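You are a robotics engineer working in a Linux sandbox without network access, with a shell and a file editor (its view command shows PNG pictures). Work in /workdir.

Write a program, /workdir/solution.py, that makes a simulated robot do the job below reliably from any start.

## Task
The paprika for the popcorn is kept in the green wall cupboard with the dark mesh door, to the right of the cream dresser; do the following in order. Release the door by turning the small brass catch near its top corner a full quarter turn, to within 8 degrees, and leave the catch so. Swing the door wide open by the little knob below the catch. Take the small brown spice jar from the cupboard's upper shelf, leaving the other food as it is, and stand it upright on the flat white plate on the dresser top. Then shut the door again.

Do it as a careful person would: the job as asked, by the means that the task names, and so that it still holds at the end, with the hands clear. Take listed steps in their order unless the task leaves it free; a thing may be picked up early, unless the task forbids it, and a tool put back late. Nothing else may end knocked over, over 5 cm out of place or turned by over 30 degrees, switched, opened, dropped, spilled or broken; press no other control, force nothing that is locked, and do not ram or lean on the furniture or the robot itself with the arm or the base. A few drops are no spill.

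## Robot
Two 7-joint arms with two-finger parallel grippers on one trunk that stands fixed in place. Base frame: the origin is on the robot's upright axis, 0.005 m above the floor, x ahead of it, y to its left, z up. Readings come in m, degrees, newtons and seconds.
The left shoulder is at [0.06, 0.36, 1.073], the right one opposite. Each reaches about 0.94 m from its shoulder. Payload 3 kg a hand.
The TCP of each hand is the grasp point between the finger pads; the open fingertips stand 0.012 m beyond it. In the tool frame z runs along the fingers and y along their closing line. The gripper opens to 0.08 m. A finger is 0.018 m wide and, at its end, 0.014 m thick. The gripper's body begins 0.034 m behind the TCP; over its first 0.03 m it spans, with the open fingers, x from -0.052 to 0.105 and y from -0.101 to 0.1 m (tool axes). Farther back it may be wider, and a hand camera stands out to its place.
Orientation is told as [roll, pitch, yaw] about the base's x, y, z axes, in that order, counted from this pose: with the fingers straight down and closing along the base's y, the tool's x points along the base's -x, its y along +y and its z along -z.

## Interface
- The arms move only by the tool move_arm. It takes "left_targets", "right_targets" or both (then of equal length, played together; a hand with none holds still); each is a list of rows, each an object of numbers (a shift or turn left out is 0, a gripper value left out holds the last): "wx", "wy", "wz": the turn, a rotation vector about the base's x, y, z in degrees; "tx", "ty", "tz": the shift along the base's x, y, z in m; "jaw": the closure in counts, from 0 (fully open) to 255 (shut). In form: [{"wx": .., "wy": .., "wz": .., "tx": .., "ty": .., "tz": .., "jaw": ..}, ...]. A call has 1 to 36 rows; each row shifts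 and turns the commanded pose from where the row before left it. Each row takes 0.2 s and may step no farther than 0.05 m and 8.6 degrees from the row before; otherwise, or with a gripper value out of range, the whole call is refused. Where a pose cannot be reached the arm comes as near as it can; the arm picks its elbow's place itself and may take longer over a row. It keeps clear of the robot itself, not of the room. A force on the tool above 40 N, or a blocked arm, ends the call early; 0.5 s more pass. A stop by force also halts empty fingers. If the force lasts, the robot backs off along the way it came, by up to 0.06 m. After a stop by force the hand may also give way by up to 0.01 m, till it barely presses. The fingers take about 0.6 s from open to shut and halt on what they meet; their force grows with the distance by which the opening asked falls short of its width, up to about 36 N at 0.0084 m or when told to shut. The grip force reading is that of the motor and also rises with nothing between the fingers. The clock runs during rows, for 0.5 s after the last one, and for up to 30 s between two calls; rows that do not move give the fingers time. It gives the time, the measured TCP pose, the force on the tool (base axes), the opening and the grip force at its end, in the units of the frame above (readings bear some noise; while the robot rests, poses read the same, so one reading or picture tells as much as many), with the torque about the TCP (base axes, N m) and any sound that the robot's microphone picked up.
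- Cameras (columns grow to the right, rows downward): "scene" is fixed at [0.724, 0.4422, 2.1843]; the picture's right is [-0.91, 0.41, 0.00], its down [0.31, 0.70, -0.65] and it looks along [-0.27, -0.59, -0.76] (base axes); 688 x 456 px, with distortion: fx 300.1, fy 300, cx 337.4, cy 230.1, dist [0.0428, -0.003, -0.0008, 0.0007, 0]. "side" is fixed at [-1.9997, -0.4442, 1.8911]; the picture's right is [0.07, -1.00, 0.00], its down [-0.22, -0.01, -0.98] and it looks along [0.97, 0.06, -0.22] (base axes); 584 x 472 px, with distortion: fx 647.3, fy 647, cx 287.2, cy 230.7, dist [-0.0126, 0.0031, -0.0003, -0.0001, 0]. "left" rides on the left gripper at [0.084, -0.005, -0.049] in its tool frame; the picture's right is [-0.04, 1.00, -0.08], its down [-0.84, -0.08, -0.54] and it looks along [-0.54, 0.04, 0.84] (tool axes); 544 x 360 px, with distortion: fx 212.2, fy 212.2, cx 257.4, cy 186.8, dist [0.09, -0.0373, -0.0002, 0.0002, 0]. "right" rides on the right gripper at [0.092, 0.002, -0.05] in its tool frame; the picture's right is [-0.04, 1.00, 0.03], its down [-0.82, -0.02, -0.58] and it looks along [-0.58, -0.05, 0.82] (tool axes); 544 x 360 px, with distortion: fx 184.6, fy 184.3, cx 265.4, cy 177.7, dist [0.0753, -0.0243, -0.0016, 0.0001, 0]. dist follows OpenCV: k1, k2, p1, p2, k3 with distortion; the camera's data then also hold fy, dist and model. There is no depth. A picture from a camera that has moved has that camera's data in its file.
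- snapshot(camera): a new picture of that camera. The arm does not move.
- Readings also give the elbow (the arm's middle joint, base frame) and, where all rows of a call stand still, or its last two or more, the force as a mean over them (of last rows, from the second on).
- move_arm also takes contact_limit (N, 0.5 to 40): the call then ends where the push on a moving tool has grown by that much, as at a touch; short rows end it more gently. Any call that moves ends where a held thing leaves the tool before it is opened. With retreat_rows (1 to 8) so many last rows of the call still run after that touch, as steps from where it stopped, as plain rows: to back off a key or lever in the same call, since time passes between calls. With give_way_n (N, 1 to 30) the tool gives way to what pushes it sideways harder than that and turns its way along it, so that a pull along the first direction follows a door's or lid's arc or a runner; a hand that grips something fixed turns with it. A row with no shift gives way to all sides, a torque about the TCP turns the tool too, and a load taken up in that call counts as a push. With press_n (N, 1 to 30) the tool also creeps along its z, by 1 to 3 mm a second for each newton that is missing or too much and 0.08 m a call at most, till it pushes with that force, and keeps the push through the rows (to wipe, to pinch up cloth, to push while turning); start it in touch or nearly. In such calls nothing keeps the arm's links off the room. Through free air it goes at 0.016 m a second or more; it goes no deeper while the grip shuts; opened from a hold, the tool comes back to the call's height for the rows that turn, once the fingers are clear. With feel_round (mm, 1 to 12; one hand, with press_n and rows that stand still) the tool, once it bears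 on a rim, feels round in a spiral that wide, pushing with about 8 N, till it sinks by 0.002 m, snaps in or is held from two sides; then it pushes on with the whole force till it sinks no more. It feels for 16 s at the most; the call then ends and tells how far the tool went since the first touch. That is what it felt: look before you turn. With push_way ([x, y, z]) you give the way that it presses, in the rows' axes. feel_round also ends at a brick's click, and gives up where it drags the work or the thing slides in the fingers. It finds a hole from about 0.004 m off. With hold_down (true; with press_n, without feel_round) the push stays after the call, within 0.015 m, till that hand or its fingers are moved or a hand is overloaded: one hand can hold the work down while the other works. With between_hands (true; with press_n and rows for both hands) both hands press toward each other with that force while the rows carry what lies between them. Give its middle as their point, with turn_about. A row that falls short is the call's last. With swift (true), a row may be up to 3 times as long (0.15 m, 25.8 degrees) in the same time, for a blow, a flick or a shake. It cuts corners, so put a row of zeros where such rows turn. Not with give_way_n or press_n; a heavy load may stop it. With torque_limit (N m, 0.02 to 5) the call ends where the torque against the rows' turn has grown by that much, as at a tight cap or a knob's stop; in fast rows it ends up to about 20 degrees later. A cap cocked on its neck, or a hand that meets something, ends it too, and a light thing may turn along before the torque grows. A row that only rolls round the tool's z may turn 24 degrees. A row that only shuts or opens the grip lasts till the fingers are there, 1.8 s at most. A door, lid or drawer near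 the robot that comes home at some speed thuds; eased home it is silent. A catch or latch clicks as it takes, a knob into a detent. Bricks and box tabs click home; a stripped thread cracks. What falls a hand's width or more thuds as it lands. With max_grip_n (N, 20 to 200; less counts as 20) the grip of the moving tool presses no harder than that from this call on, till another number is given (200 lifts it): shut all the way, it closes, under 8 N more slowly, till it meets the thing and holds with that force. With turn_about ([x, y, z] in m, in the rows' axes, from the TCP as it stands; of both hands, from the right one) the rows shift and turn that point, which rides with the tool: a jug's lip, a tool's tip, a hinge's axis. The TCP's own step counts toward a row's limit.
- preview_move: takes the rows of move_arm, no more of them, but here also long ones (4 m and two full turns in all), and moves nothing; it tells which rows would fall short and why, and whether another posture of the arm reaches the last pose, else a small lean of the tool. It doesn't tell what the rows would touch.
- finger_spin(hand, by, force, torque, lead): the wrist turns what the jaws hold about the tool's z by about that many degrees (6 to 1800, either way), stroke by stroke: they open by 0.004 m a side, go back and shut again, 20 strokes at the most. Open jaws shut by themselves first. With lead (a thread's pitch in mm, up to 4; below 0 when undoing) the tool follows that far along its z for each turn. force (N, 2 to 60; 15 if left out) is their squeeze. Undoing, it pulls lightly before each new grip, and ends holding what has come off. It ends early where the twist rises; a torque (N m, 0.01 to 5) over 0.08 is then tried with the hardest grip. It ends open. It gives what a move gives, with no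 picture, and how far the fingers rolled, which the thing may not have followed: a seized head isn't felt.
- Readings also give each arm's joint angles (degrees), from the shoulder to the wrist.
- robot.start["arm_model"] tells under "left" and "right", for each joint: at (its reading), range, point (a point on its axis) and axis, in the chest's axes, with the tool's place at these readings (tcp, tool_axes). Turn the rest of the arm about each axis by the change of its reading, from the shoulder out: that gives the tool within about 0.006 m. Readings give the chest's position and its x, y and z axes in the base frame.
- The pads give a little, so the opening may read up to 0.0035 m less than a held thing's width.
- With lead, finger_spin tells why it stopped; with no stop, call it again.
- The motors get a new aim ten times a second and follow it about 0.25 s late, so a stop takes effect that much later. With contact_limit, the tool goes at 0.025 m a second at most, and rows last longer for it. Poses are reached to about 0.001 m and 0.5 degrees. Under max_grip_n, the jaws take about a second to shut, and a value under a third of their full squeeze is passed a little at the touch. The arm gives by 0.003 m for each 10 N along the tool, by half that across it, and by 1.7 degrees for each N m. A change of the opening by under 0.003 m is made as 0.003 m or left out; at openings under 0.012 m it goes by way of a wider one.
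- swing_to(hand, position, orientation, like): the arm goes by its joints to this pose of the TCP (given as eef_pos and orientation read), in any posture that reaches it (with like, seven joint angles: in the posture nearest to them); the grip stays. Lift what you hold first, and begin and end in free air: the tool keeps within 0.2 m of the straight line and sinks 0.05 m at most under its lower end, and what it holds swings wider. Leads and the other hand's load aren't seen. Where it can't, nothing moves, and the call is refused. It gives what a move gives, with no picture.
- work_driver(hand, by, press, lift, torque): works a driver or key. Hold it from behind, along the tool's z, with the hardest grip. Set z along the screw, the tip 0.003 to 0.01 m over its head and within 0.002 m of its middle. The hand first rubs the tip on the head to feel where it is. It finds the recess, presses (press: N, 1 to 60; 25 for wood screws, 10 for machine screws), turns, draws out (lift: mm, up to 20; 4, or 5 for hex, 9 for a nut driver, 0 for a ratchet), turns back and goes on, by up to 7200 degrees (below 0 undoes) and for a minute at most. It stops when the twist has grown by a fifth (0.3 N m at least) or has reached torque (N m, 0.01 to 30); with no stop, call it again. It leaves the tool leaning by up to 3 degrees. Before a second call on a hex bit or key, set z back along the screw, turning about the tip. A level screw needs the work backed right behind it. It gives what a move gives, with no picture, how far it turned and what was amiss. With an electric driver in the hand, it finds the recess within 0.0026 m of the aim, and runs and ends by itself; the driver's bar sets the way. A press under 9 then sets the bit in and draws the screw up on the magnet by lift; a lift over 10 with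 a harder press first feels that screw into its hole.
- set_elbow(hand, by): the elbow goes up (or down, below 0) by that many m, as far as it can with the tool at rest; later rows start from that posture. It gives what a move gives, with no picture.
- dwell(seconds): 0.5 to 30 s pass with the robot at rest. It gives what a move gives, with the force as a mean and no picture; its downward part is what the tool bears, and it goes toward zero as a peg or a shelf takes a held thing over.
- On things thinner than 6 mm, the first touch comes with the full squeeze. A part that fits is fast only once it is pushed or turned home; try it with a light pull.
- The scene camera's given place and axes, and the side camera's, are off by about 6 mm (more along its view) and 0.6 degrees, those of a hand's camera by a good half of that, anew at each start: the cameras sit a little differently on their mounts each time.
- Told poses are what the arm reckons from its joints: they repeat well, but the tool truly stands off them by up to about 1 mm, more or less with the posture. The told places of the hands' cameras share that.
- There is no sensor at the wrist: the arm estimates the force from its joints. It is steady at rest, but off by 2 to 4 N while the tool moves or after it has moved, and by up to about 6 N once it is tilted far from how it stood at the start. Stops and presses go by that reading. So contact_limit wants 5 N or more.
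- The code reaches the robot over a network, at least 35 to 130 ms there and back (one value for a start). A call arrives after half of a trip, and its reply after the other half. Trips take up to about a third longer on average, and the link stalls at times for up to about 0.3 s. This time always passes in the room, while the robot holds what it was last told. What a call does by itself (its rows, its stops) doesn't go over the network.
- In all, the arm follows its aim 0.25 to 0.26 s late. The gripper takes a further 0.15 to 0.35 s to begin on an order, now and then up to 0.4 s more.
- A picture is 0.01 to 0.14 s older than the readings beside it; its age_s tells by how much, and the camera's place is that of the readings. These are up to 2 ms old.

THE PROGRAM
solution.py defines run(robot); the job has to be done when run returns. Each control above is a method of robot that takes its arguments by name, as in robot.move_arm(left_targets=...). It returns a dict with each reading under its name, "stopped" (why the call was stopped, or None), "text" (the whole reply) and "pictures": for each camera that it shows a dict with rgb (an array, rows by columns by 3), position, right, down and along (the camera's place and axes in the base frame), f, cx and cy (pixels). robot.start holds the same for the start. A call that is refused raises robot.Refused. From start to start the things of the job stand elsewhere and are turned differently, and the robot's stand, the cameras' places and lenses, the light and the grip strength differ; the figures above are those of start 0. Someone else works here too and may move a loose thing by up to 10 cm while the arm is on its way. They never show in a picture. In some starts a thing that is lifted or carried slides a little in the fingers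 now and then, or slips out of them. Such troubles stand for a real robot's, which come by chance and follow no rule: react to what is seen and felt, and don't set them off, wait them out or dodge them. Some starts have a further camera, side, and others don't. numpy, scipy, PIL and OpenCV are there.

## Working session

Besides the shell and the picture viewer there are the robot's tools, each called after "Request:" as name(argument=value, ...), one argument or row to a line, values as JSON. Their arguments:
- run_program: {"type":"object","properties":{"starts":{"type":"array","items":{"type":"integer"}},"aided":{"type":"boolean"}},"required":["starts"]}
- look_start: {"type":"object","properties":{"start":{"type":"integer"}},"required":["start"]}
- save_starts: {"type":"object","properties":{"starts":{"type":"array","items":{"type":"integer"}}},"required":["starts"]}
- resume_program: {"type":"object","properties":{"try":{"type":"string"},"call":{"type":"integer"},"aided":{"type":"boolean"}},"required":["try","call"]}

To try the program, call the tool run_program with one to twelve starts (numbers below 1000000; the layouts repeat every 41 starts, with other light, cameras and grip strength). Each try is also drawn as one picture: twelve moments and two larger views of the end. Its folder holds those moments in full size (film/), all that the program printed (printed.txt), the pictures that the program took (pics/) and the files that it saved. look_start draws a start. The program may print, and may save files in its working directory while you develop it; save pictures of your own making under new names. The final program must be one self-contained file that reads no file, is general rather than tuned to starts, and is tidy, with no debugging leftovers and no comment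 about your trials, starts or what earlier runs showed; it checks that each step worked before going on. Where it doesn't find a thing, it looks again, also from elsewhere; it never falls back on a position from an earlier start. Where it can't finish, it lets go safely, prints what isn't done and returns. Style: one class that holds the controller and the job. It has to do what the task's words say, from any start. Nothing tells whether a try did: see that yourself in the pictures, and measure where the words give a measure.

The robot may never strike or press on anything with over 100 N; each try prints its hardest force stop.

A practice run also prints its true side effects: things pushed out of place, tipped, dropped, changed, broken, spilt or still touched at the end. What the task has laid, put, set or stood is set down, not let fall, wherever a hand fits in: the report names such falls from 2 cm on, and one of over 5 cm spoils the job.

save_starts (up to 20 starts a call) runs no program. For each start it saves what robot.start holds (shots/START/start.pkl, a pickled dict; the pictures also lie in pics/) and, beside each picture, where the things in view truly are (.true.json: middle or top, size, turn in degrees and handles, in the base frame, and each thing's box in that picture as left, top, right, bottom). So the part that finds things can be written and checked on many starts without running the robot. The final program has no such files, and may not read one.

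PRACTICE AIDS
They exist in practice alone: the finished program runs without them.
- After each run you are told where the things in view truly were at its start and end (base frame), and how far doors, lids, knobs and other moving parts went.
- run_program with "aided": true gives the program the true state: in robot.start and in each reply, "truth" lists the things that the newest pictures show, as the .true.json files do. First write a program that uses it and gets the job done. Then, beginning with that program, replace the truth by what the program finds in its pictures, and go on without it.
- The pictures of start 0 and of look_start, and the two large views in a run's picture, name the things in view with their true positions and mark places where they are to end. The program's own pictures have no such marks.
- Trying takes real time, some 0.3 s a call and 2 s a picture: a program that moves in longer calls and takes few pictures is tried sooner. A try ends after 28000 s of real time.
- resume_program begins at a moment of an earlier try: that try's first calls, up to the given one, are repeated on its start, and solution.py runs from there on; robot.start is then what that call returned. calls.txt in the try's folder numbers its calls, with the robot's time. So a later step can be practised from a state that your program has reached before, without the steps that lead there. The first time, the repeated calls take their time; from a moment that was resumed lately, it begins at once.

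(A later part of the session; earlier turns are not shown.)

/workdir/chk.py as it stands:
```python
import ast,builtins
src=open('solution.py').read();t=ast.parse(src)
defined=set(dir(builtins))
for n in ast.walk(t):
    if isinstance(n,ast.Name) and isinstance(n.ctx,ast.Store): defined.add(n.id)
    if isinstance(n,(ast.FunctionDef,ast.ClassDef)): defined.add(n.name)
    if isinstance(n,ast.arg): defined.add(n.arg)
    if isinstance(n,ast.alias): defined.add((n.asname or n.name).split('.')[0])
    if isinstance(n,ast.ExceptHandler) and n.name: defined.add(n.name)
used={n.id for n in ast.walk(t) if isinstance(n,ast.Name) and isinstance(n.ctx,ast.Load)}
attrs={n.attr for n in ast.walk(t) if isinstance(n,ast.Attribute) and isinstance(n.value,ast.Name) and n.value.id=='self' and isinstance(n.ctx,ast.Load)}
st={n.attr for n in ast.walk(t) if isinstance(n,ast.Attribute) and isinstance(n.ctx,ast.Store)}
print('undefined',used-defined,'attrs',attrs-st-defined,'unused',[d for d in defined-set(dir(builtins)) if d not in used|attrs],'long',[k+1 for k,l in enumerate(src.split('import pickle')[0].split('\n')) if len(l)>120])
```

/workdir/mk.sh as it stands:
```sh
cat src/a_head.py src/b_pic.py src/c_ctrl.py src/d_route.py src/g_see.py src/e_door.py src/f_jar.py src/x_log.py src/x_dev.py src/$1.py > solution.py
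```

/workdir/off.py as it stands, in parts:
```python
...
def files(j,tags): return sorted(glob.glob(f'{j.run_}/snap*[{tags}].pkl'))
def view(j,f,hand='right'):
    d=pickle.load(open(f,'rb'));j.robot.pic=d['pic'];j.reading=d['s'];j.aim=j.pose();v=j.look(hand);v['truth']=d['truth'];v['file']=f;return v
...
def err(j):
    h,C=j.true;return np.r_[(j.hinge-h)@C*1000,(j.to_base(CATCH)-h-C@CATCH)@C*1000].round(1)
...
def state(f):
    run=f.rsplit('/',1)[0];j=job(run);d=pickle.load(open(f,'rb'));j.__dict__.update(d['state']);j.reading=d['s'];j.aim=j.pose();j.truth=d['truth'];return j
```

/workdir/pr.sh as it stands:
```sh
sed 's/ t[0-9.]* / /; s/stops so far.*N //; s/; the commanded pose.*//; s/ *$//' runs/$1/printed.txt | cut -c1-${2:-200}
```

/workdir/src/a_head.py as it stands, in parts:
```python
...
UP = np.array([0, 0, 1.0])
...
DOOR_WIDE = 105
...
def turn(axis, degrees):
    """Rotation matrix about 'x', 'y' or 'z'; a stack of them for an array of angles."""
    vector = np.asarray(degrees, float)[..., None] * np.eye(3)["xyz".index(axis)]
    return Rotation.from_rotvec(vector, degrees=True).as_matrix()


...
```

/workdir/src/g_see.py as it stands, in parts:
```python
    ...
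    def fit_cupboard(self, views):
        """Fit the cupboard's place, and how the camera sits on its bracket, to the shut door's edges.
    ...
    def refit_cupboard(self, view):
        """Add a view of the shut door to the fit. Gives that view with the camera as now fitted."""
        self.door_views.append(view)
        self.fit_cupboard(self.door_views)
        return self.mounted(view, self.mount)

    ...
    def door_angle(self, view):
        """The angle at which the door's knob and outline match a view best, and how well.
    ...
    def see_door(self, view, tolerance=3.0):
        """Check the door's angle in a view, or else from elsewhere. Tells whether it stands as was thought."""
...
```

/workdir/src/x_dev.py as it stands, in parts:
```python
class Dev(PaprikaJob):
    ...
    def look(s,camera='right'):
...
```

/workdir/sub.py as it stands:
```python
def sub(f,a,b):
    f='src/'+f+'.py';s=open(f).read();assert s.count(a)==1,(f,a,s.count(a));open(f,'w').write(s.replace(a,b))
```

```bash
cd /workdir && export OMP_NUM_THREADS=1 OPENBLAS_NUM_THREADS=1 && cat > e1.py <<'E'
from sub import sub
sub('a_head','[[-.22, -.04, .70], [-.14, .04, 1.6]]','[[-.25, -.08, .70], [-.10, .08, 1.6]]')
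sub('g_see','''        """Add a view of the shut door to the fit. Gives that view with the camera as now fitted."""
        self.door_views.append(view)
        self.fit_cupboard(self.door_views)
''','''        """Add a view of the shut door to the fit, if it agrees. Gives that view with the camera as now fitted."""
        before = self.hinge, self.axes, self.mount
        if self.fit_cupboard([*self.door_views, view]) > 0.75:
            self.door_views.append(view)
        else:
            self.hinge, self.axes, self.mount = before
''')
sub('g_see','''        angles, slack = np.mgrid[-1:107:0.3, -0.006:0.0061:0.0015].reshape(2, -1)
        door = self.axes @ turn("z", angles)
        hinge = self.hinge + slack[:, None] * door[..., 0]
''','''        angles, out, up = np.mgrid[-1:107:0.3, -0.006:0.0061:0.0015, -0.004:0.0041:0.002].reshape(3, -1)
        door = self.axes @ turn("z", angles)
        hinge = self.hinge + out[:, None] * door[..., 0] + np.outer(up, UP)
''')
sub('g_see','''        self.door = np.clip(angle, 0, DOOR_WIDE)
        return False
''','''        if abs(angle - self.door) >= tolerance:
            self.door = np.clip(angle, 0, DOOR_WIDE)
        return False
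''')
sub('e_door','''        view = self.look()
        if not self.see_door(view):
            return
        if self.door == 0:
            self.refit_cupboard(view)
''','''        if not self.see_door(self.look() if self.door else self.refit_cupboard(self.look())):
            return
''')
sub('e_door','''            self.door = 0.0 if angle < (2.5 if "click" in self.reading["text"] else 0) else min(angle, DOOR_WIDE)
''','''            home = end < 1 and (not moved or "click" in self.reading["text"])
            self.door = 0.0 if angle < (2 if home else 0) else min(angle, DOOR_WIDE)
''')
E
python e1.py; sh mk.sh x_t6; python chk.py; cat > q24.py <<'E'
from off import *
np.set_printoptions(precision=1,suppress=True,linewidth=200)
for r in sorted(glob.glob('runs/02[3567]*')+glob.glob('runs/030*'))[int(sys.argv[1])::2]:
    f=sorted(glob.glob(r+'/snap*A.pkl'));j=state(f[0]);j.door_views=[view(j,x) for x in files(j,'VC') if x<f[0]]
    sh=j.fit_cupboard(j.door_views+[view(j,f[0])]);t=time.time();a=[j.door_angle(view(j,x)) for x in f[:4]]
    print(r[5:],f'{sh:.2f}',err(j),*[f'{x:.1f}/{m:.2f}' for x,m in a],round((time.time()-t)/4,1))
E
python q24.py 0 >/tmp/a.txt & python q24.py 1 > /tmp/b.txt; wait; cat /tmp/a.txt /tmp/b.txt
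```

```text
undefined set() attrs set() unused ['run', '__init__', '__getattr__', '_'] long []
023_start10 0.95 [0.2 1.7 0.4 0.2 0.8 0.4] 0.8/0.68 104.3/0.94 104.9/0.91 0.8/0.64 1.0
023_start18 0.95 [ 0.1  1.1 -0.4  0.1 -0.4 -0.4] -0.1/0.77 104.0/0.88 104.6/0.90 -0.4/0.79 1.0
023_start60 0.95 [ 1.4  1.8  0.6  1.5 -0.7  0.6] -1.0/0.80 103.1/0.87 103.4/0.82 -0.1/0.83 1.0
025_start1 0.98 [-0.  -0.2  0.3  0.  -1.1  0.3] -0.4/0.76 104.3/0.90 105.2/0.89 -1.0/0.82 0.9
025_start54 0.98 [-0.5 -0.2 -1.  -0.5 -1.4 -1. ] -0.1/0.75 104.6/0.85 104.6/0.87 0.5/0.76 0.9
025_start7 0.98 [-0.5  1.8  0.1 -0.5  0.4  0.1] -0.4/0.85 106.1/0.95 105.5/0.94 -0.7/0.85 1.0
026_start1 0.98 [-0.1 -0.4  0.2 -0.1 -1.4  0.2] -0.4/0.77 104.9/0.86 104.9/0.92 -0.1/0.82 0.9
026_start2 0.92 [-0.7  1.1 -0.5 -0.6  0.4 -0.5] -0.4/0.81 104.9/0.91 105.5/0.93 0.2/0.69 0.9
027_start100 0.97 [ 0.2  2.2 -0.3  0.3  0.3 -0.3] -0.1/0.84 105.2/0.95 105.2/0.94 -0.1/0.85 1.0
027_start89 0.98 [-0.  -0.6 -1.  -0.  -0.6 -1. ] -0.1/0.82 104.9/0.94 104.6/0.94 -0.7/0.84 0.9
027_start94 0.96 [ 1.4  0.2 -0.8  1.5 -0.7 -0.8] -0.7/0.78 104.6/0.95 104.9/0.92 -0.7/0.78 1.0
030_start101 0.96 [0.9 2.2 0.3 1.  0.1 0.3] -0.7/0.82 105.5/0.93 105.5/0.91 -0.1/0.82 1.0
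030_start130 0.90 [-0.1 -2.3  0.1 -0.  -3.2  0.1] -0.4/0.64 2.6/0.87 -0.7/0.70 2.6/0.88 0.9
030_start90 0.98 [ 0.5 -0.6  0.2  0.4  0.8  0.2] -0.7/0.80 104.9/0.86 104.6/0.93 -0.4/0.81 0.9
030_start99 0.97 [-0.   1.1 -0.4  0.1 -0.1 -0.4] -0.4/0.75 104.9/0.60 105.2/0.83 -0.4/0.73 0.9
023_start17 0.98 [ 0.5  3.8 -0.1  0.6  1.1 -0.1] 0.2/0.81 104.3/0.87 104.3/0.87 -0.4/0.83 1.1
023_start6 0.98 [ 0.8  0.8 -0.7  0.9 -0.2 -0.7] -0.7/0.67 104.6/0.92 104.6/0.89 0.2/0.65 1.1
023_start7 0.98 [-0.7  1.7  0.2 -0.6  0.1  0.2] -0.1/0.85 104.6/0.94 104.6/0.95 0.5/0.82 1.0
025_start51 0.97 [ 0.9  0.4 -0.   0.9 -0.8 -0. ] -1.0/0.72 105.5/0.94 105.2/0.92 -0.7/0.68 1.0
025_start60 0.97 [ 1.2  1.6  0.7  1.3 -0.2  0.7] -0.4/0.79 105.8/0.85 104.9/0.91 -0.7/0.80 1.0
026_start0 0.98 [ 0.3  1.5  0.3  0.4 -0.1  0.3] -0.7/0.77 105.2/0.94 105.2/0.92 -0.7/0.78 0.9
026_start19 0.98 [0.6 2.1 0.2 0.7 0.1 0.2] -1.0/0.73 105.8/0.78 106.1/0.78 -0.4/0.73 0.9
026_start4 0.98 [-0.2 -1.8 -0.  -0.2 -0.8 -0. ] -0.7/0.81 104.6/0.90 104.9/0.95 -0.4/0.82 0.9
027_start88 0.97 [ 0.7  3.4 -0.8  0.8  1.1 -0.8] -0.4/0.66 104.9/0.90 105.2/0.82 -0.4/0.72 1.0
027_start92 0.98 [ 1.   0.3 -0.3  1.1 -1.9 -0.3] -0.7/0.65 105.8/0.82 105.2/0.91 -1.0/0.64 1.0
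027_start97 0.99 [ 0.1  1.1 -0.1  0.1 -0.1 -0.1] -0.1/0.80 104.9/0.93 104.9/0.93 -0.7/0.80 1.0
030_start129 0.92 [ 1.1  2.7 -1.4  1.3 -1.2 -1.4] 1.1/0.63 105.2/0.92 105.5/0.92 0.5/0.71 1.0
030_start87 0.99 [ 0.9  2.1 -0.2  1.1 -0.7 -0.2] -0.1/0.71 105.2/0.81 105.5/0.81 -0.4/0.69 1.0
030_start97 0.99 [ 0.   1.6 -0.1  0.1  0.2 -0.1] -0.1/0.79 105.8/0.93 104.6/0.93 -0.7/0.75 1.0
```

```bash
cd /workdir && ls && wc -l src/*.py solution.py && cat mk.sh && cat sm.sh
```

```text
arm.py
chk.py
col.py
ct.py
ct2.py
dev.py
dr.py
dr2.py
drift.pkl
e1.py
fake.py
hl.sh
kin.py
lay.pkl
lay.py
mk.sh
mont.py
nr.py
o1.txt
o2.txt
off.py
p1.py
p2.py
p3.py
p4.py
p5.py
p6.py
p7.py
p8.py
p9.py
pics
pr.sh
q1.py
q10.py
q11.py
q12.py
q13.py
q14.py
q15.py
q16.py
q17.py
q18.py
q19.py
q2.py
q20.py
q21.py
q22.py
q23.py
q24.py
q3.py
q4.py
q5.py
q6.py
q7.py
q8.py
q9.py
room.py
runs
shots
sm.sh
sn.py
solution.py
src
st1.py
st2.py
st3.py
st4.py
st5.py
st6.py
st7.py
start0
sub.py
t1.py
t2.py
tab.py
tab2.py
v
xbase.py
   233 src/a_head.py
   132 src/b_pic.py
   217 src/c_ctrl.py
   152 src/d_route.py
   138 src/e_door.py
   305 src/f_jar.py
   271 src/g_see.py
    21 src/x_dev.py
    23 src/x_log.py
    17 src/x_t1.py
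    15 src/x_t10.py
    30 src/x_t2.py
    10 src/x_t3.py
    22 src/x_t4.py
    31 src/x_t5.py
     2 src/x_t6.py
    21 src/x_t7.py
    15 src/x_t8.py
     7 src/x_t9.py
     4 src/z_run.py
  1494 solution.py
  3160 total
cat src/a_head.py src/b_pic.py src/c_ctrl.py src/d_route.py src/g_see.py src/e_door.py src/f_jar.py src/x_log.py src/x_dev.py src/$1.py > solution.py
for r in runs/$1; do echo "== $r"; sh pr.sh ${r#runs/} 300 | grep -E 'Not done|leant|Error|REFUSED|stopped|heard|catch_angle|plan_way|fit_held|cpu|None' | grep -vE 'move_ \[[0-9]+,(18|10)\].*force on the tool ch' | sed 's/ p\[.*\] F/ F/; s/ T\[[^]]*\]//; s/  */ /g; s/(right hand): //; s/the force on the tool changed.*/force/; s/catch_angle/ca/; s/plan_way_in/pw/' | cut -c1-130 | tr '\n' ';'; echo; done
```

```bash
cd /workdir && cat src/a_head.py src/b_pic.py src/c_ctrl.py
```

```text
"""Fetch the spice jar from the mesh-door wall cupboard and stand it on the plate.

The right arm does the job and its hand camera finds the things. The open door stands
just in front of the shoulder, so every move is checked on a model of the whole arm.

Cupboard frame: origin at the foot of the door's hinge, x along the shut door, y out
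into the room, z up. Lengths are in m, joint angles in rad, other angles in degrees.
"""
import cv2
import numpy as np
from scipy import ndimage, optimize, special
from scipy.spatial.transform import Rotation

# The arm: (offset, length, twist sign) per joint, and how readings map to these angles.
SHOULDER = np.array([0.06, -0.36, 1.073])
LINKS = [(0, 0, 0), (0, 0, -1), (0, .316, 1), (.0825, 0, 1), (-.0825, .384, -1), (0, 0, 1), (.088, 0, 1)]
JOINT_SIGN = np.array([1, 1, 1, -1, 1, -1, 1.0])
JOINT_ZERO = np.radians([0, 0, 0, 0, 0, 180, 180])
JOINT_REACH = np.array([.6, .6, .45, .45, .22, .24, .12])    # m of sweep for each rad
TOOL_LENGTH = 0.207
ELBOW_SLACK = 0.004                                          # set_elbow stops this far short
MOUNT_PLAY = np.array([.004, .004, .005, .006, .006, .006])  # how far the hand's camera may sit off
FINGERS_DOWN = np.diag([-1.0, 1.0, -1.0])
UP = np.array([0, 0, 1.0])
RED, YELLOW = np.array([1, -1, 0.0]), np.array([1, 0, -1.0])  # hues, as mixes of the colours' logarithms

# The arm's bulk as capsules: (frame, one end, other end, radius). Frame 7 is the tool's.
BULK = [
    (0, (0, 0, 0), (0, -.078, 0), .057), (0, (0, -.02, -.07), (0, 0, -.16), .07),
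    (1, (0, 0, .01), (0, -.18, 0), .059), (1, (0, 0, .08), (0, -.15, .012), .057),
    (2, (0, 0, -.11), (0, 0, -.07), .058), (2, (.02, .003, -.055), (.0825, .01, 0), .056),
    (2, (.02, .016, -.075), (.0825, .062, 0), .056),
    (3, (0, 0, .01), (-.0625, .055, .003), .056), (3, (0, 0, .062), (-.0625, .078, .016), .056),
    (3, (-.0825, .07, 0), (-.0825, .11, 0), .056),
    (4, (0, 0, -.245), (0, 0, -.215), .056), (4, (0, .025, -.2), (0, .045, -.18), .048),
    (4, (.012, .07, -.15), (.016, .098, -.03), .029), (4, (-.012, .07, -.15), (-.016, .098, -.03), .029),
    (4, (0, .055, 0), (0, .083, 0), .051),
    (5, (0, 0, -.025), (0, 0, .01), .049), (5, (.03, 0, .01), (.06, 0, .008), .048),
    (5, (.045, .022, 0), (.045, .022, 0), .045), (5, (.088, .044, 0), (.088, -.07, 0), .045),
    (7, (0, -.04, -.125), (0, -.072, -.123), .026),
    (7, (-.009, -.089, -.046), (-.009, .089, -.046), .013), (7, (.009, -.089, -.046), (.009, .089, -.046), .013),
    (7, (0, -.04, -.08), (0, .04, -.08), .028),
    (7, (0, -.092, -.06), (0, -.093, -.094), .012), (7, (0, .092, -.06), (0, .093, -.094), .012),
    (7, (0, -.062, -.076), (0, -.082, -.08), .024), (7, (0, .062, -.076), (0, .08, -.08), .024),
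    (7, (-.041, -.011, -.055), (-.041, .011, -.055), .013), (7, (-.041, -.011, -.071), (-.041, .011, -.071), .013),
    (7, (.04, 0, -.09), (.065, 0, -.078), .01), (7, (.09, -.008, -.065), (.09, .008, -.065), .019),
]
# One shut finger as balls (x, y, z, radius) in the tool frame.
FINGER = np.array([[-.003, .008, .005, .009], [.003, .008, .005, .009], [0, .009, -.006, .01],
                   [0, .012, -.018, .012], [0, .015, -.03, .014]])

# The robot's own stand, mast, head and left arm, as boxes in the base frame.
ROBOT_BOXES = np.array([
    [[-.26, -.52, .00], [.18, .52, .75]], [[-.25, -.08, .70], [-.10, .08, 1.6]],
    [[-.23, -.14, 1.47], [-.05, .07, 1.62]], [[-.02, .23, .70], [.20, .49, 1.52]],
    [[.20, .23, 1.29], [.63, .49, 1.60]]])

# Until the cupboard is found, the arm keeps out of this space ahead and to the right.
UNSEEN_BOXES = np.array([[[-1, -2, 0], [2, -.66, 3]], [[.72, -2, 0], [2, 2, 3]], [[.35, -2, 0], [2, 2, 1.12]]])

# The cupboard and its fittings, in the cupboard frame.
DOOR_WIDTH, DOOR_HEIGHT, DOOR_THICK = 0.392, 0.44, 0.018
DOOR_WIDE = 105
KNOB = np.array([0.372, 0.021, 0.12])
KNOB_BACK = 0.05
CATCH = np.array([0.407, 0.021, 0.30])
CATCH_DONE = 83
SHELF_TOP = 0.228
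DOOR_BOX = np.array([[[0, -DOOR_THICK, 0], [DOOR_WIDTH, 0, DOOR_HEIGHT]]])
KNOB_BOX = np.array([[[.36, 0, .108], [.384, .027, .132]]])
CATCH_BOX = np.array([[[.395, -.02, .29], [.42, .032, .346]]])
CASE_BOXES = np.array([
    [[-.002, -.052, 0], [.025, -.02, .44]], [[-.002, -.32, 0], [.011, -.02, .44]],
    [[.39, -.052, 0], [.42, -.02, .44]], [[.404, -.32, 0], [.42, -.02, .44]],
    [[0, -.32, .423], [.42, -.02, .442]], [[0, -.32, .213], [.42, -.02, SHELF_TOP]],
    [[0, -.32, -.002], [.42, -.02, .12]], [[-2, -.6, -1.3], [1, -.29, 2]]])
# Edges as (start, end, way into the green): the shut door's outline, its mesh's, and the post beside it.
DOOR_EDGES = np.array([
    [[-.0007, -.001, .02], [-.0007, -.001, .42], [1, 0, 0]], [[.02, -.001, .001], [.37, -.001, .001], [0, 0, 1]],
    [[.02, -.001, .4395], [.37, -.001, .4395], [0, 0, -1]], [[.392, -.001, .02], [.392, -.001, .42], [-1, 0, 0]]])
MESH_EDGES = np.array([
    [[.037, 0, .05], [.037, 0, .39], [-1, 0, 0]], [[.355, 0, .05], [.355, 0, .39], [1, 0, 0]],
    [[.05, 0, .037], [.342, 0, .037], [0, 0, -1]], [[.05, 0, .403], [.342, 0, .403], [0, 0, 1]]])
POST_EDGE = np.array([[.4193, -.021, .02], [.4193, -.021, .42], [-1, 0, 0]])
# The sides and the end of the catch's bar, on its front face, from the middle of the catch.
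CATCH_EDGES = np.array([
    [[-.022, -.01, .0078], [-.043, -.01, .0078], [0, 0, -1]],
    [[-.022, -.01, -.0078], [-.043, -.01, -.0078], [0, 0, 1]],
    [[-.0462, -.01, -.006], [-.0462, -.01, .006], [1, 0, 0]]])
CATCH_THICK = 0.008
SHELF_CELL = 0.005
SHELF_GRID = np.mgrid[0:83, 0:59].transpose(1, 2, 0) * [SHELF_CELL, -SHELF_CELL]
FOOD_RADIUS = 0.023
JAR_RADII, JAR_HEIGHT = np.array([0.018, 0.024]), 3.7       # the height is in radii
PLATE_RANGE = [0.28, 0.66, -0.323, 0.108], [0.68, 1.05, -0.317, 0.119]    # the rim's middle and radius
PLATE_DEPTH = 0.016
JAR_MATCH = 0.5
# Kinds of grasp, the best first: how far the hand may be askew (a sine), aside of the jar's axis,
# short of it and up the jar (a share of its height), and how much room round the arm is enough.
GRASPS = [(0.02, 2e-4, 0.005, 0.66, 0.012), (0.1, 0.005, 0.005, 0.66, 0.009), (0.3, 0.005, 0.005, 0.66, 0.005),
          (0.3, 0.012, 0.006, 0.75, 0.004), (0.5, 0.013, 0.005, 0.75, 0)]
PAD_SKEW = 0.1                                               # the pads soon square up a jar that is more askew
SHELF_RANGE = [0.02, -0.28], [0.4, -0.025]

# Places for the hand's camera, as (eye, target): the first ones in the base frame, the rest in the cupboard's.
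DRAWN_IN = np.array([0.25, -0.53, 1.3])
WALL_VIEWS = np.array([[[.46, -.34, 1.44], [.46, -.8, 1.36]], [[.36, -.26, 1.5], [.38, -.8, 1.36]],
                       [[.56, -.26, 1.4], [.56, -.8, 1.34]], [[.46, -.42, 1.44], [.46, -.8, 1.38]]])
DOOR_VIEW = np.array([[.12, .28, .38], [.24, 0, .18]])
SWING_VIEWS = np.array([[[.2, .55, .25], [.25, .1, .15]], [[-.2, .45, .55], [.05, .3, .2]],
                        [[.05, .65, .3], [.1, .2, .15]]])
SHELF_VIEWS = np.array([[[.3, .15, .39], [.22, -.15, .22]], [[.16, .14, .39], [.16, -.15, .22]],
                        [[.24, .08, .39], [.18, -.17, .22]], [[.13, .09, .37], [.2, -.17, .22]],
                        [[.27, .2, .37], [.2, -.15, .22]]])
CATCH_VIEW = np.array([[.36, .19, .33], [.39, 0, .25]])

# Space that the arm keeps out of, in the cupboard frame: wall shelves, the dresser and
# what stands on it, the worktop, the window shutter and the sideboard.
ROOM_BOXES = np.array([
    [[.575, .06, .07], [.9, 2, .30]], [[.565, .06, .43], [.9, 2, .75]], [[.77, -.4, -1.3], [.9, 2, 2]],
    [[.28, .13, -1.3], [.9, 1.05, -.338]], [[.15, 1.04, -1.3], [.9, 2, -.29]],
    [[.38, .19, -.4], [.64, .45, -.125]], [[.32, .45, -.4], [.52, .655, -.26]],
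    [[.545, .45, -.4], [.76, .88, -.06]], [[-.55, -.3, .04], [-.04, .03, .9]],
    [[-1.5, -.3, -1.3], [-.02, .2, -.2]], [[-1.5, -.3, -.3], [-.55, .15, .06]]])


def unit(v):
    v = np.asarray(v, float)
    return v / np.linalg.norm(v, axis=-1, keepdims=True)


def turn(axis, degrees):
    """Rotation matrix about 'x', 'y' or 'z'; a stack of them for an array of angles."""
    vector = np.asarray(degrees, float)[..., None] * np.eye(3)["xyz".index(axis)]
    return Rotation.from_rotvec(vector, degrees=True).as_matrix()


def axes_of(z, x):
    """Orthonormal axes with this z, and x as near to the given one as can be."""
    y, z = np.broadcast_arrays(unit(np.cross(z, x)), unit(z))
    return np.stack([np.cross(y, z), y, z], -1)


def turn_between(start, end):
    return Rotation.from_matrix(end @ np.swapaxes(start, -1, -2)).as_rotvec()


def box_distance(points, boxes):
    """Signed distance from each point to the nearest of some axis-aligned boxes."""
    x, y, z = (np.ascontiguousarray(points[..., k]) for k in range(3))
    nearest = np.full(x.shape, np.inf)
    for middle, half in zip(boxes.mean(1), (boxes[:, 1] - boxes[:, 0]) / 2):
        a, b, c = (np.abs(v - m) - h for v, m, h in zip((x, y, z), middle, half))
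        outside = np.sqrt(np.maximum(a, 0) ** 2 + np.maximum(b, 0) ** 2 + np.maximum(c, 0) ** 2)
        nearest = np.minimum(nearest, outside + np.minimum(np.maximum(np.maximum(a, b), c), 0))
    return nearest


def arm_frames(q):
    """Origins (n, 8, 3) and axes (n, 8, 3, 3) of the seven joints and the tool."""
    q = np.atleast_2d(q) * JOINT_SIGN + JOINT_ZERO
    origins, axes = np.empty((len(q), 8, 3)), np.empty((len(q), 8, 3, 3))
    point, (x, y, z) = SHOULDER, np.eye(3)
    for k, (offset, length, twist) in enumerate(LINKS):
        if twist:
            y, z = twist * z, -twist * y
        point = point + offset * x + length * z
        cos, sin = np.cos(q[:, k:k + 1]), np.sin(q[:, k:k + 1])
        x, y = cos * x + sin * y, cos * y - sin * x
        origins[:, k], axes[:, k, :, 0], axes[:, k, :, 1], axes[:, k, :, 2] = point, x, y, z
    origins[:, 7], axes[:, 7] = point + TOOL_LENGTH * z, axes[:, 6]
    return origins, axes


def tool_poses(q):
    origins, axes = arm_frames(q)
    return origins[:, 7], axes[:, 7]


def jacobian(origins, axes):
    joints = axes[:, :7, :, 2] * JOINT_SIGN[:, None]
    return np.concatenate([np.cross(joints, origins[:, 7:] - origins[:, :7]), joints], 2).transpose(0, 2, 1)


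def self_motion(q):
    """For each posture: the joint motion that leaves the tool at rest, how fast it lifts
    the elbow, and how far the arm is from a singularity."""
    origins, axes = arm_frames(q)
    _, gains, directions = np.linalg.svd(jacobian(origins, axes))
    lift = np.cross(axes[:, :3, :, 2], origins[:, 3:4] - origins[:, :3])[..., 2]
    return directions[:, -1], (lift * directions[:, -1, :3]).sum(1), gains[:, -1]


def sweep(change):
    """About how far the arm's parts move for a change of the joints."""
    return np.linalg.norm(change * JOINT_REACH, axis=-1)


def chain_of_balls(start, end, radius):
    """Rows of (x, y, z, radius) that fill a capsule."""
    count = int(np.ceil(np.linalg.norm(np.subtract(end, start)) / np.sqrt(0.02 * radius))) + 1
    return np.c_[np.linspace(start, end, count), np.full(count, radius)]


def cylinder_distance(points, jar):
    """Signed distance from points to a jar (x, y, radius, height) that stands on the shelf."""
    aside = np.linalg.norm(points[..., :2] - jar[:2], axis=-1) - jar[2]
    above = points[..., 2] - SHELF_TOP - jar[3]
    return np.hypot(np.maximum(aside, 0), np.maximum(above, 0)) + np.minimum(np.maximum(aside, above), 0)


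def least(terms, count, bound):
    """Minimise the first column of terms(rows of unknowns) from zero on, keeping the others positive."""
    def slopes(x):
        key = x.tobytes()
        if key not in known:
            values = terms(np.vstack([x, x + 1e-5 * np.eye(count)]))
            known[key] = values[0], (values[1:] - values[0]).T / 1e-5
        return known[key]

    known = {}
    rule = {"type": "ineq", "fun": lambda x: slopes(x)[0][1:], "jac": lambda x: slopes(x)[1][1:]}
    optimize.minimize(lambda x: 10 * slopes(x)[0][0], np.zeros(count), jac=lambda x: 10 * slopes(x)[1][0],
                      method="SLSQP", bounds=[(-bound, bound)] * count, constraints=rule,
                      options={"maxiter": 60, "ftol": 2e-5})
    best = min(known, key=lambda key: known[key][0][0] - 5 * min(0, known[key][0][1:].min()))
    return np.frombuffer(best), known[best][0][0] if known[best][0][1:].min() > -1e-3 else np.inf


def crowding(distances, enough):
    """A smooth cost for the least of each row of distances: flat where that is enough, steep where it is tight."""
    tight = special.logsumexp(-distances / 0.002, axis=1)
    return 0.002 * (np.logaddexp(tight, -enough / 0.002) + 4 * np.logaddexp(tight, -3))


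# A view is a picture's dict with its colours as floats and its camera's axes as a matrix.

def project(view, points):
    """Pixels of base-frame points, and whether each lies in the picture."""
    local = (points - view["position"]) @ view["axes"]
    x, y = np.moveaxis(local[..., :2] / np.maximum(local[..., 2:], 1e-4), -1, 0)
    k1, k2, p1, p2, k3 = view["dist"]
    r = x * x + y * y
    bulge = 1 + r * (k1 + r * (k2 + r * k3))
    u = view["cx"] + view["f"] * (x * bulge + 2 * p1 * x * y + p2 * (r + 2 * x * x))
    v = view["cy"] + view["fy"] * (y * bulge + 2 * p2 * x * y + p1 * (r + 2 * y * y))
    rows, columns = view["rgb"].shape[:2]
    unfolded = (r < 12) & (1 + r * (3 * k1 + 5 * k2 * r) > 0.3)
    return np.stack([u, v], -1), unfolded & (u > 2) & (v > 2) & (u < columns - 3) & (v < rows - 3)


def past_hand(view, points):
    """Whether the camera sees each point past its own hand's fingers and palm."""
    clear = np.ones(points.shape[:-1], bool)
    if "hand" not in view:
        return clear
    position, rotation, gap = view["hand"]
    eye, local = (view["position"] - position) @ rotation, (points - position) @ rotation
    for face in (0.012, -0.012):
        share = (eye[0] - face) / np.maximum(eye[0] - local[..., 0], 1e-6)
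        _, y, z = np.moveaxis(eye + share[..., None] * (local - eye), -1, 0)
        out = np.abs(y) - gap / 2
        finger = (z < 0.016) & (out > -0.003) & (out < 0.028 - 0.6 * z)
        clear &= (share > 1) | ~(finger | (z < -0.022))
    return clear


def sample(image, pixels):
    """An image's values between its pixels."""
    u, v = (np.clip(pixels[..., k], 0, image.shape[1 - k] - 1.001) for k in (0, 1))
    column, row = u.astype(int), v.astype(int)
    u, v = (u - column)[..., None], (v - row)[..., None]
    return ((image[row, column] * (1 - u) + image[row, column + 1] * u) * (1 - v)
            + (image[row + 1, column] * (1 - u) + image[row + 1, column + 1] * u) * v)


def colours(view, points):
    """Logarithms of red, green and blue at points, and whether the camera sees each."""
    pixels, seen = project(view, points)
    return sample(view["log"], pixels), seen & past_hand(view, points)


def steps(view, outline, width):
    """The change of colour from outside an outline to inside, so many pixels each way; 0 where unseen.

    An outline is its points, its direction at each, and roughly the way out.
< truncated lines 287-317 >
... top."""
    axis, radius = np.broadcast_to(axis, foot.shape), np.reshape(radius, (-1, 1))
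    aside = np.cross(axis, view["position"] - foot)
    limb = np.arccos(np.minimum(radius / np.linalg.norm(aside, axis=1, keepdims=True), 0.9))
    aside, up = unit(aside) * radius, axis * radius * JAR_HEIGHT
    front = np.cross(aside, axis)
    flanks = np.concatenate([circle(foot + level * up, 0.96 * front, 0.96 * aside, limb * [-1, 1])
                             for level in np.linspace(0.1, 0.68, 6)], 2)
    flanks[1] = axis[:, None]
    bottom = circle(foot + 0.02 * up, 0.93 * front, 0.93 * aside, limb * np.linspace(-0.8, 0.8, 7))
    collar = circle(foot + 0.8 * up, 0.89 * front, 0.89 * aside, limb * np.linspace(-0.7, 0.7, 7))
    collar[2] *= -1
    lid = circle(foot + up, 0.885 * front, 0.885 * aside, np.linspace(-3, 3, 20))
    return np.concatenate([flanks, bottom], 2), collar, lid


def jar_match(view, foot, radius):
    """How well upright jars on these feet match a view: a red body under a grey lid."""
    body, collar, lid = (steps(view, outline, 1.5) for outline in jar_outlines(view, foot, UP, radius))
    redder = soft(np.hstack([body, collar]) @ RED)
    return (redder.mean(1) + soft(np.linalg.norm(np.hstack([body, collar, lid]), axis=2), 0.6).mean(1)) / 2


def jar_redness(view, foot, radius):
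    """How much redder than their surroundings upright jars on these feet would be in a view."""
    aside = unit(np.cross(UP, view["position"] - foot)) * np.reshape(radius, (-1, 1))
    levels = [foot + np.multiply.outer(level * JAR_HEIGHT * radius, UP) for level in (0.08, 0.3, 0.5, 0.62, 0.72)]
    on = np.hstack([circle(level, np.cross(aside, UP), aside, np.linspace(-0.7, 0.7, 4))[0] for level in levels])
    off = np.stack([level + side * aside for level in levels for side in (-1.5, 1.5)], 1)
    (inner, seen), (outer, _) = colours(view, on), colours(view, off)
    return ((inner @ RED - 0.7 * (outer @ RED).mean(1, keepdims=True)) * seen).mean(1)


def find_edge(view, line, inward, reach):
    """Where the green paint ends, across a line of points, looking so many pixels each way.

    Gives the pixels found, the line's normals there, and each point's weight.
    """
    pixels, seen = project(view, line)
    along = unit(np.gradient(pixels, axis=0) + 1e-9)
    normals = along[:, ::-1] * [1, -1]
    normals *= np.sign(((project(view, line + 0.002 * inward)[0] - pixels) * normals).sum(1))[:, None]
    offsets = np.arange(-reach, reach + 0.01, 0.1)
    across = pixels[:, None] + offsets[:, None] * normals[:, None]
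    profile = np.mean([sample(view["rgb"], across + k * along[:, None]) for k in range(-3, 4)], 0) @ [-0.5, 1, 0]
    slope = ndimage.gaussian_filter1d(profile, 8, axis=1, order=1, mode="nearest")
    best = slope.argmax(1)
    seen &= past_hand(view, line) & (best > 4) & (best < len(offsets) - 5)
    return pixels + offsets[best, None] * normals, normals, seen * np.clip(slope.max(1) / 0.3, 0, 1)


class PaprikaJob:
    """The controller of the right arm, its perception and the steps of the job."""

    def __init__(self, robot):
        self.robot = robot
        self.rng = np.random.default_rng(0)
        self.low, self.high = np.radians(robot.start["arm_model"]["right"]["range"]).T
        self.reading = robot.start
        self.aim = self.pose()
        chains = [chain_of_balls(*capsule) for _, *capsule in BULK]
        self.balls = np.vstack(chains)
        self.ball_frame = np.repeat([capsule[0] for capsule in BULK], [len(c) for c in chains])
        near, far = np.meshgrid(self.ball_frame, self.ball_frame, indexing="ij")
        may_meet = (near <= 1) & (far >= 5) | (near <= 4) & (far == 7)
        self.ball_pairs = np.where(may_meet, self.balls[:, 3] + self.balls[:, 3:], -np.inf)
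        self.hinge = self.axes = None      # the cupboard frame, once found
        self.door_views = []               # the views of the shut door that it is fitted to
        self.door = 0.0                    # the door's opening angle
        self.food = None                   # for each cell of the shelf, how far the other food is
        self.jar = None                    # (x, y, radius, height) while the jar stands on the shelf
        self.jar_size = None               # (radius, height) of the jar, once gripped
        self.room = ROOM_BOXES             # the space to keep out of, with the jar once that is set down
        self.grasp = None                  # the posture in which the hand took the jar
        self.held = None                   # (foot, axis) of the held jar, tool frame
        self.load = np.zeros((0, 4))       # balls round the held jar, tool frame
        picture, (position, rotation) = robot.start["pictures"]["right"], self.pose()
        self.camera = ((picture["position"] - position) @ rotation,
                       rotation.T @ np.column_stack([picture["right"], picture["down"], picture["along"]]))
        self.mount = np.zeros(6)           # the camera's shift and turn from where it is told to be

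    # ---------------------------------------------------------------- readings and moves

    def pose(self, hand="right"):
        rotation = Rotation.from_euler("xyz", self.reading[hand + "_orientation"], degrees=True)
        return np.array(self.reading[hand + "_eef_pos"]), rotation.as_matrix() @ FINGERS_DOWN

    def joints(self):
        return np.radians(self.reading["right_joint angles"])

    def gap(self):
        return self.reading["right_finger_gap"]

    def play(self, poses, step=0.03, degrees=6.0, **options):
        """Move the tool straight from pose to pose. Tells whether it got to the last one."""
        rows = []
        for position, rotation in poses:
            shift, twist = position - self.aim[0], np.degrees(turn_between(self.aim[1], rotation))
            count = int(max(np.linalg.norm(shift) / step, np.linalg.norm(twist) / degrees)) + 1
            values = (np.r_[shift, twist] / count).tolist()
            rows += [dict(zip(("tx", "ty", "tz", "wx", "wy", "wz"), values))] * count
            self.aim = position, rotation
        for first in range(0, len(rows), 36):
            self.reading = self.robot.move_arm(right_targets=rows[first:first + 36], **options)
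            if self.reading["stopped"]:
                break
        position, rotation = self.pose()
        arrived = (not self.reading["stopped"] and np.linalg.norm(position - self.aim[0]) < 0.012
                   and np.linalg.norm(turn_between(rotation, self.aim[1])) < 0.1)
        if not arrived:
            self.aim = position, rotation
        return arrived

    def shift(self, by, step=0.02, **options):
        return self.play([(self.aim[0] + by, self.aim[1])], step, **options)

    def set_gap(self, gap):
        jaw = int(round(255 * (1 - np.clip(gap / 0.08, 0, 1))))
        self.reading = self.robot.move_arm(right_targets=[{"jaw": jaw}, {"tx": 0}, {"tx": 0}])

    def set_elbow_like(self, q):
        """Bring the elbow to the height that it has in this posture, with the tool at rest."""
        by = arm_frames(q)[0][0, 3, 2] - self.reading["right_elbow"][2]
        if abs(by) > 0.0015:
            self.reading = self.robot.set_elbow(hand="right", by=float(by + ELBOW_SLACK * np.sign(by)))
            self.aim = self.pose()
            return not self.reading["stopped"]
        return True

    # ---------------------------------------------------------------- the arm's model

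    def to_base(self, points):
        return self.hinge + np.asarray(points) @ self.axes.T

    def to_cupboard(self, points):
        return (points - self.hinge) @ self.axes

    def solve(self, q, position, rotation, rounds):
        """Least-motion inverse kinematics, as the arm itself follows rows. Gives (q, reached)."""
        q = np.atleast_2d(q)
        for left in range(rounds, -1, -1):
            origins, axes = arm_frames(q)
            error = np.c_[position - origins[:, 7], turn_between(axes[:, 7], rotation)]
            if left:
                slope = jacobian(origins, axes)
                across = slope.transpose(0, 2, 1)
                change = (across @ np.linalg.solve(slope @ across + 1e-4 * np.eye(6), error[..., None]))[..., 0]
                change /= np.maximum(1, np.abs(change).max(1, keepdims=True) / 0.4)
                q = np.clip(q + change, self.low, self.high)
        return q, np.linalg.norm(error, axis=1) < 1e-3

    def postures(self, positions, rotations, seeds):
        """Many postures for each of some tool poses. Gives them and each one's pose number."""
        positions = np.broadcast_to(positions, (len(rotations), 3))
        which = np.repeat(np.arange(len(positions)), seeds)
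        q = self.rng.uniform(self.low, self.high, (len(which), 7))
        q[::seeds] = self.joints()
        q, reached = self.solve(q, positions[which], rotations[which], 25)
        return q[reached], which[reached]

    def bulk(self, q, working=False):
        """Centres (postures, balls, 3) and radii of the balls that fill the arm, its fingers and their load."""
        origins, axes = arm_frames(q)
        finger = FINGER + [0, self.gap() / 2, 0, 0]
        carried = np.zeros((0, 4)) if working else np.vstack([finger, finger * [1, -1, 1, 1], self.load])
        balls = np.vstack([self.balls, carried])
        frame = np.r_[self.ball_frame, np.full(len(carried), 7)]
        return origins[:, frame] + np.einsum("nsij,sj->nsi", axes[:, frame], balls[:, :3]), balls[:, 3]

    def from_case(self, points, radii):
        """How far the arm's balls are from the cupboard and its contents.

        In there the hand is placed more exactly than the links, so its distances count double.
        """
        nearest = box_distance(points, CASE_BOXES) - radii
        if self.food is not None:
            inside = np.clip(points[..., :2], SHELF_GRID[0, -1], SHELF_GRID[-1, 0])
            aside = ndimage.map_coordinates(self.food, np.abs(inside).transpose(2, 0, 1) / SHELF_CELL, order=1)
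            aside += np.linalg.norm(points[..., :2] - inside, axis=-1)
            above = points[..., 2] - SHELF_TOP - FOOD_RADIUS
            nearest = np.minimum(nearest, np.hypot(aside, above) - FOOD_RADIUS - radii)
            nearest[:, np.sum(self.ball_frame < 7):] *= 2
        if self.jar is not None:
            nearest = np.minimum(nearest, 4 * (cylinder_distance(points, self.jar) - radii))
        return nearest

    def distances(self, q, door=None, working=False):
        """How far each part of the arm is from all that it must not touch, for each posture.

        While working, the fingers and the fittings that they take are left out.
        """
        q = np.atleast_2d(q)
        points, radii = self.bulk(q, working)
        nearest = box_distance(points, ROBOT_BOXES) - radii
        if self.hinge is None:
            nearest = np.minimum(nearest, box_distance(points, UNSEEN_BOXES) - radii)
        else:
            local = self.to_cupboard(points)
            on_door = local @ turn("z", self.door if door is None else door)
            parts = [(local, self.room), (on_door, DOOR_BOX)]
            if not working:
                parts += [(local, CATCH_BOX), (on_door, KNOB_BOX)]
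            outside = np.min([box_distance(*part) for part in parts], 0) - radii
            nearest = np.min([nearest, outside, self.from_case(local, radii)], 0)
        upper, lower = np.flatnonzero(self.ball_frame <= 4)[::2], np.flatnonzero(self.ball_frame >= 5)
        a, b = points[:, upper], points[:, lower]
        apart = np.sqrt(np.abs((a * a).sum(2)[:, :, None] + (b * b).sum(2)[:, None] - 2 * a @ b.transpose(0, 2, 1)))
        itself = (apart - self.ball_pairs[np.ix_(upper, lower)]).min((1, 2))
        limits = 0.4 * np.minimum(q - self.low, self.high - q)
        stretch = 0.4 * (q[:, 3] - np.radians(35))
        upright = np.ones(len(q)) if self.held is None else 0.3 * (tool_poses(q)[1][:, 2] @ self.held[1] - 0.7)
        return np.c_[nearest, itself, limits, stretch, upright]

    def strain(self, q):
        """A cost for joints near their limits, where the arm shifts its elbow by itself."""
        return 0.15 * (np.maximum(0, 0.45 - np.minimum(q - self.low, self.high - q)) ** 2).sum(1)

    def clearance(self, q, **state):
        q = np.atleast_2d(q)
        return np.concatenate([self.distances(q[k:k + 200], **state).min(1) for k in range(0, len(q), 200)] + [[]])

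    def trace(self, q, poses, states, floor=0.0):
        """Follow tool poses from many postures at once.

        Gives the least clearance so far at each pose, (poses, postures), and the last postures.
        """
        q, worst, history = q.copy(), np.full(len(q), np.inf), []
        for (position, rotation), state in zip(poses, states):
            live = np.flatnonzero(worst > floor)
            if len(live):
                moved, reached = self.solve(q[live], np.broadcast_to(position, (len(q), 3))[live],
                                            np.broadcast_to(rotation, (len(q), 3, 3))[live], 4)
                reached &= np.abs(moved - q[live]).max(1) < 0.35
                worst[live] = np.minimum(worst[live], np.where(reached, self.clearance(moved, **state), -1))
                q[live] = moved
            history.append(worst.copy())
        return np.array(history), q

    def rehearse(self, move, low, high, rounds, enough=0.04):
        """Breed the free choices of a move, and its postures, for the most room all along it.

        move(choices) gives the tool poses and the state at each. Gives the best choices, their
        postures at the first and the last pose, and the least clearance up to each pose.
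        """
        choices = self.rng.uniform(low, high, (800, len(low)))
        q, which = self.postures(*move(choices)[0][0], 4)
        choices, kept = choices[which], None
        if not len(q):
            return choices, q, q, np.zeros((0, 1))
        for generation in range(rounds):
            room, last = self.trace(q, *move(choices), -0.02)
            pool = choices, q, last, room.T
            if kept:
                pool = [np.concatenate(pair) for pair in zip(kept, pool)]
            score = np.clip(pool[3], -0.02, enough + 0.01)
            best = np.argsort(-score[:, -1] - 0.3 * score.mean(1))[:40]
            kept = [part[best] for part in pool]
            if not len(best) or kept[3][:, -1].min() > enough:
                break
            first, second, third = self.rng.integers(len(best), size=(3, 300))
            spread = self.rng.uniform(0.1, 1, (300, 1)) * 0.93 ** generation
            jitter = self.rng.normal(0, 0.1, (300, len(low))) * np.subtract(high, low)
            choices = np.clip(kept[0][first] + spread * (jitter + kept[0][second] - kept[0][third]), low, high)
            q, reached = self.solve(self.rng.normal(kept[1][first], 0.3 * spread), *move(choices)[0][0], 10)
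            choices, q = np.vstack([kept[0][0], choices[reached]]), np.vstack([kept[1][0], q[reached]])
        return kept
```

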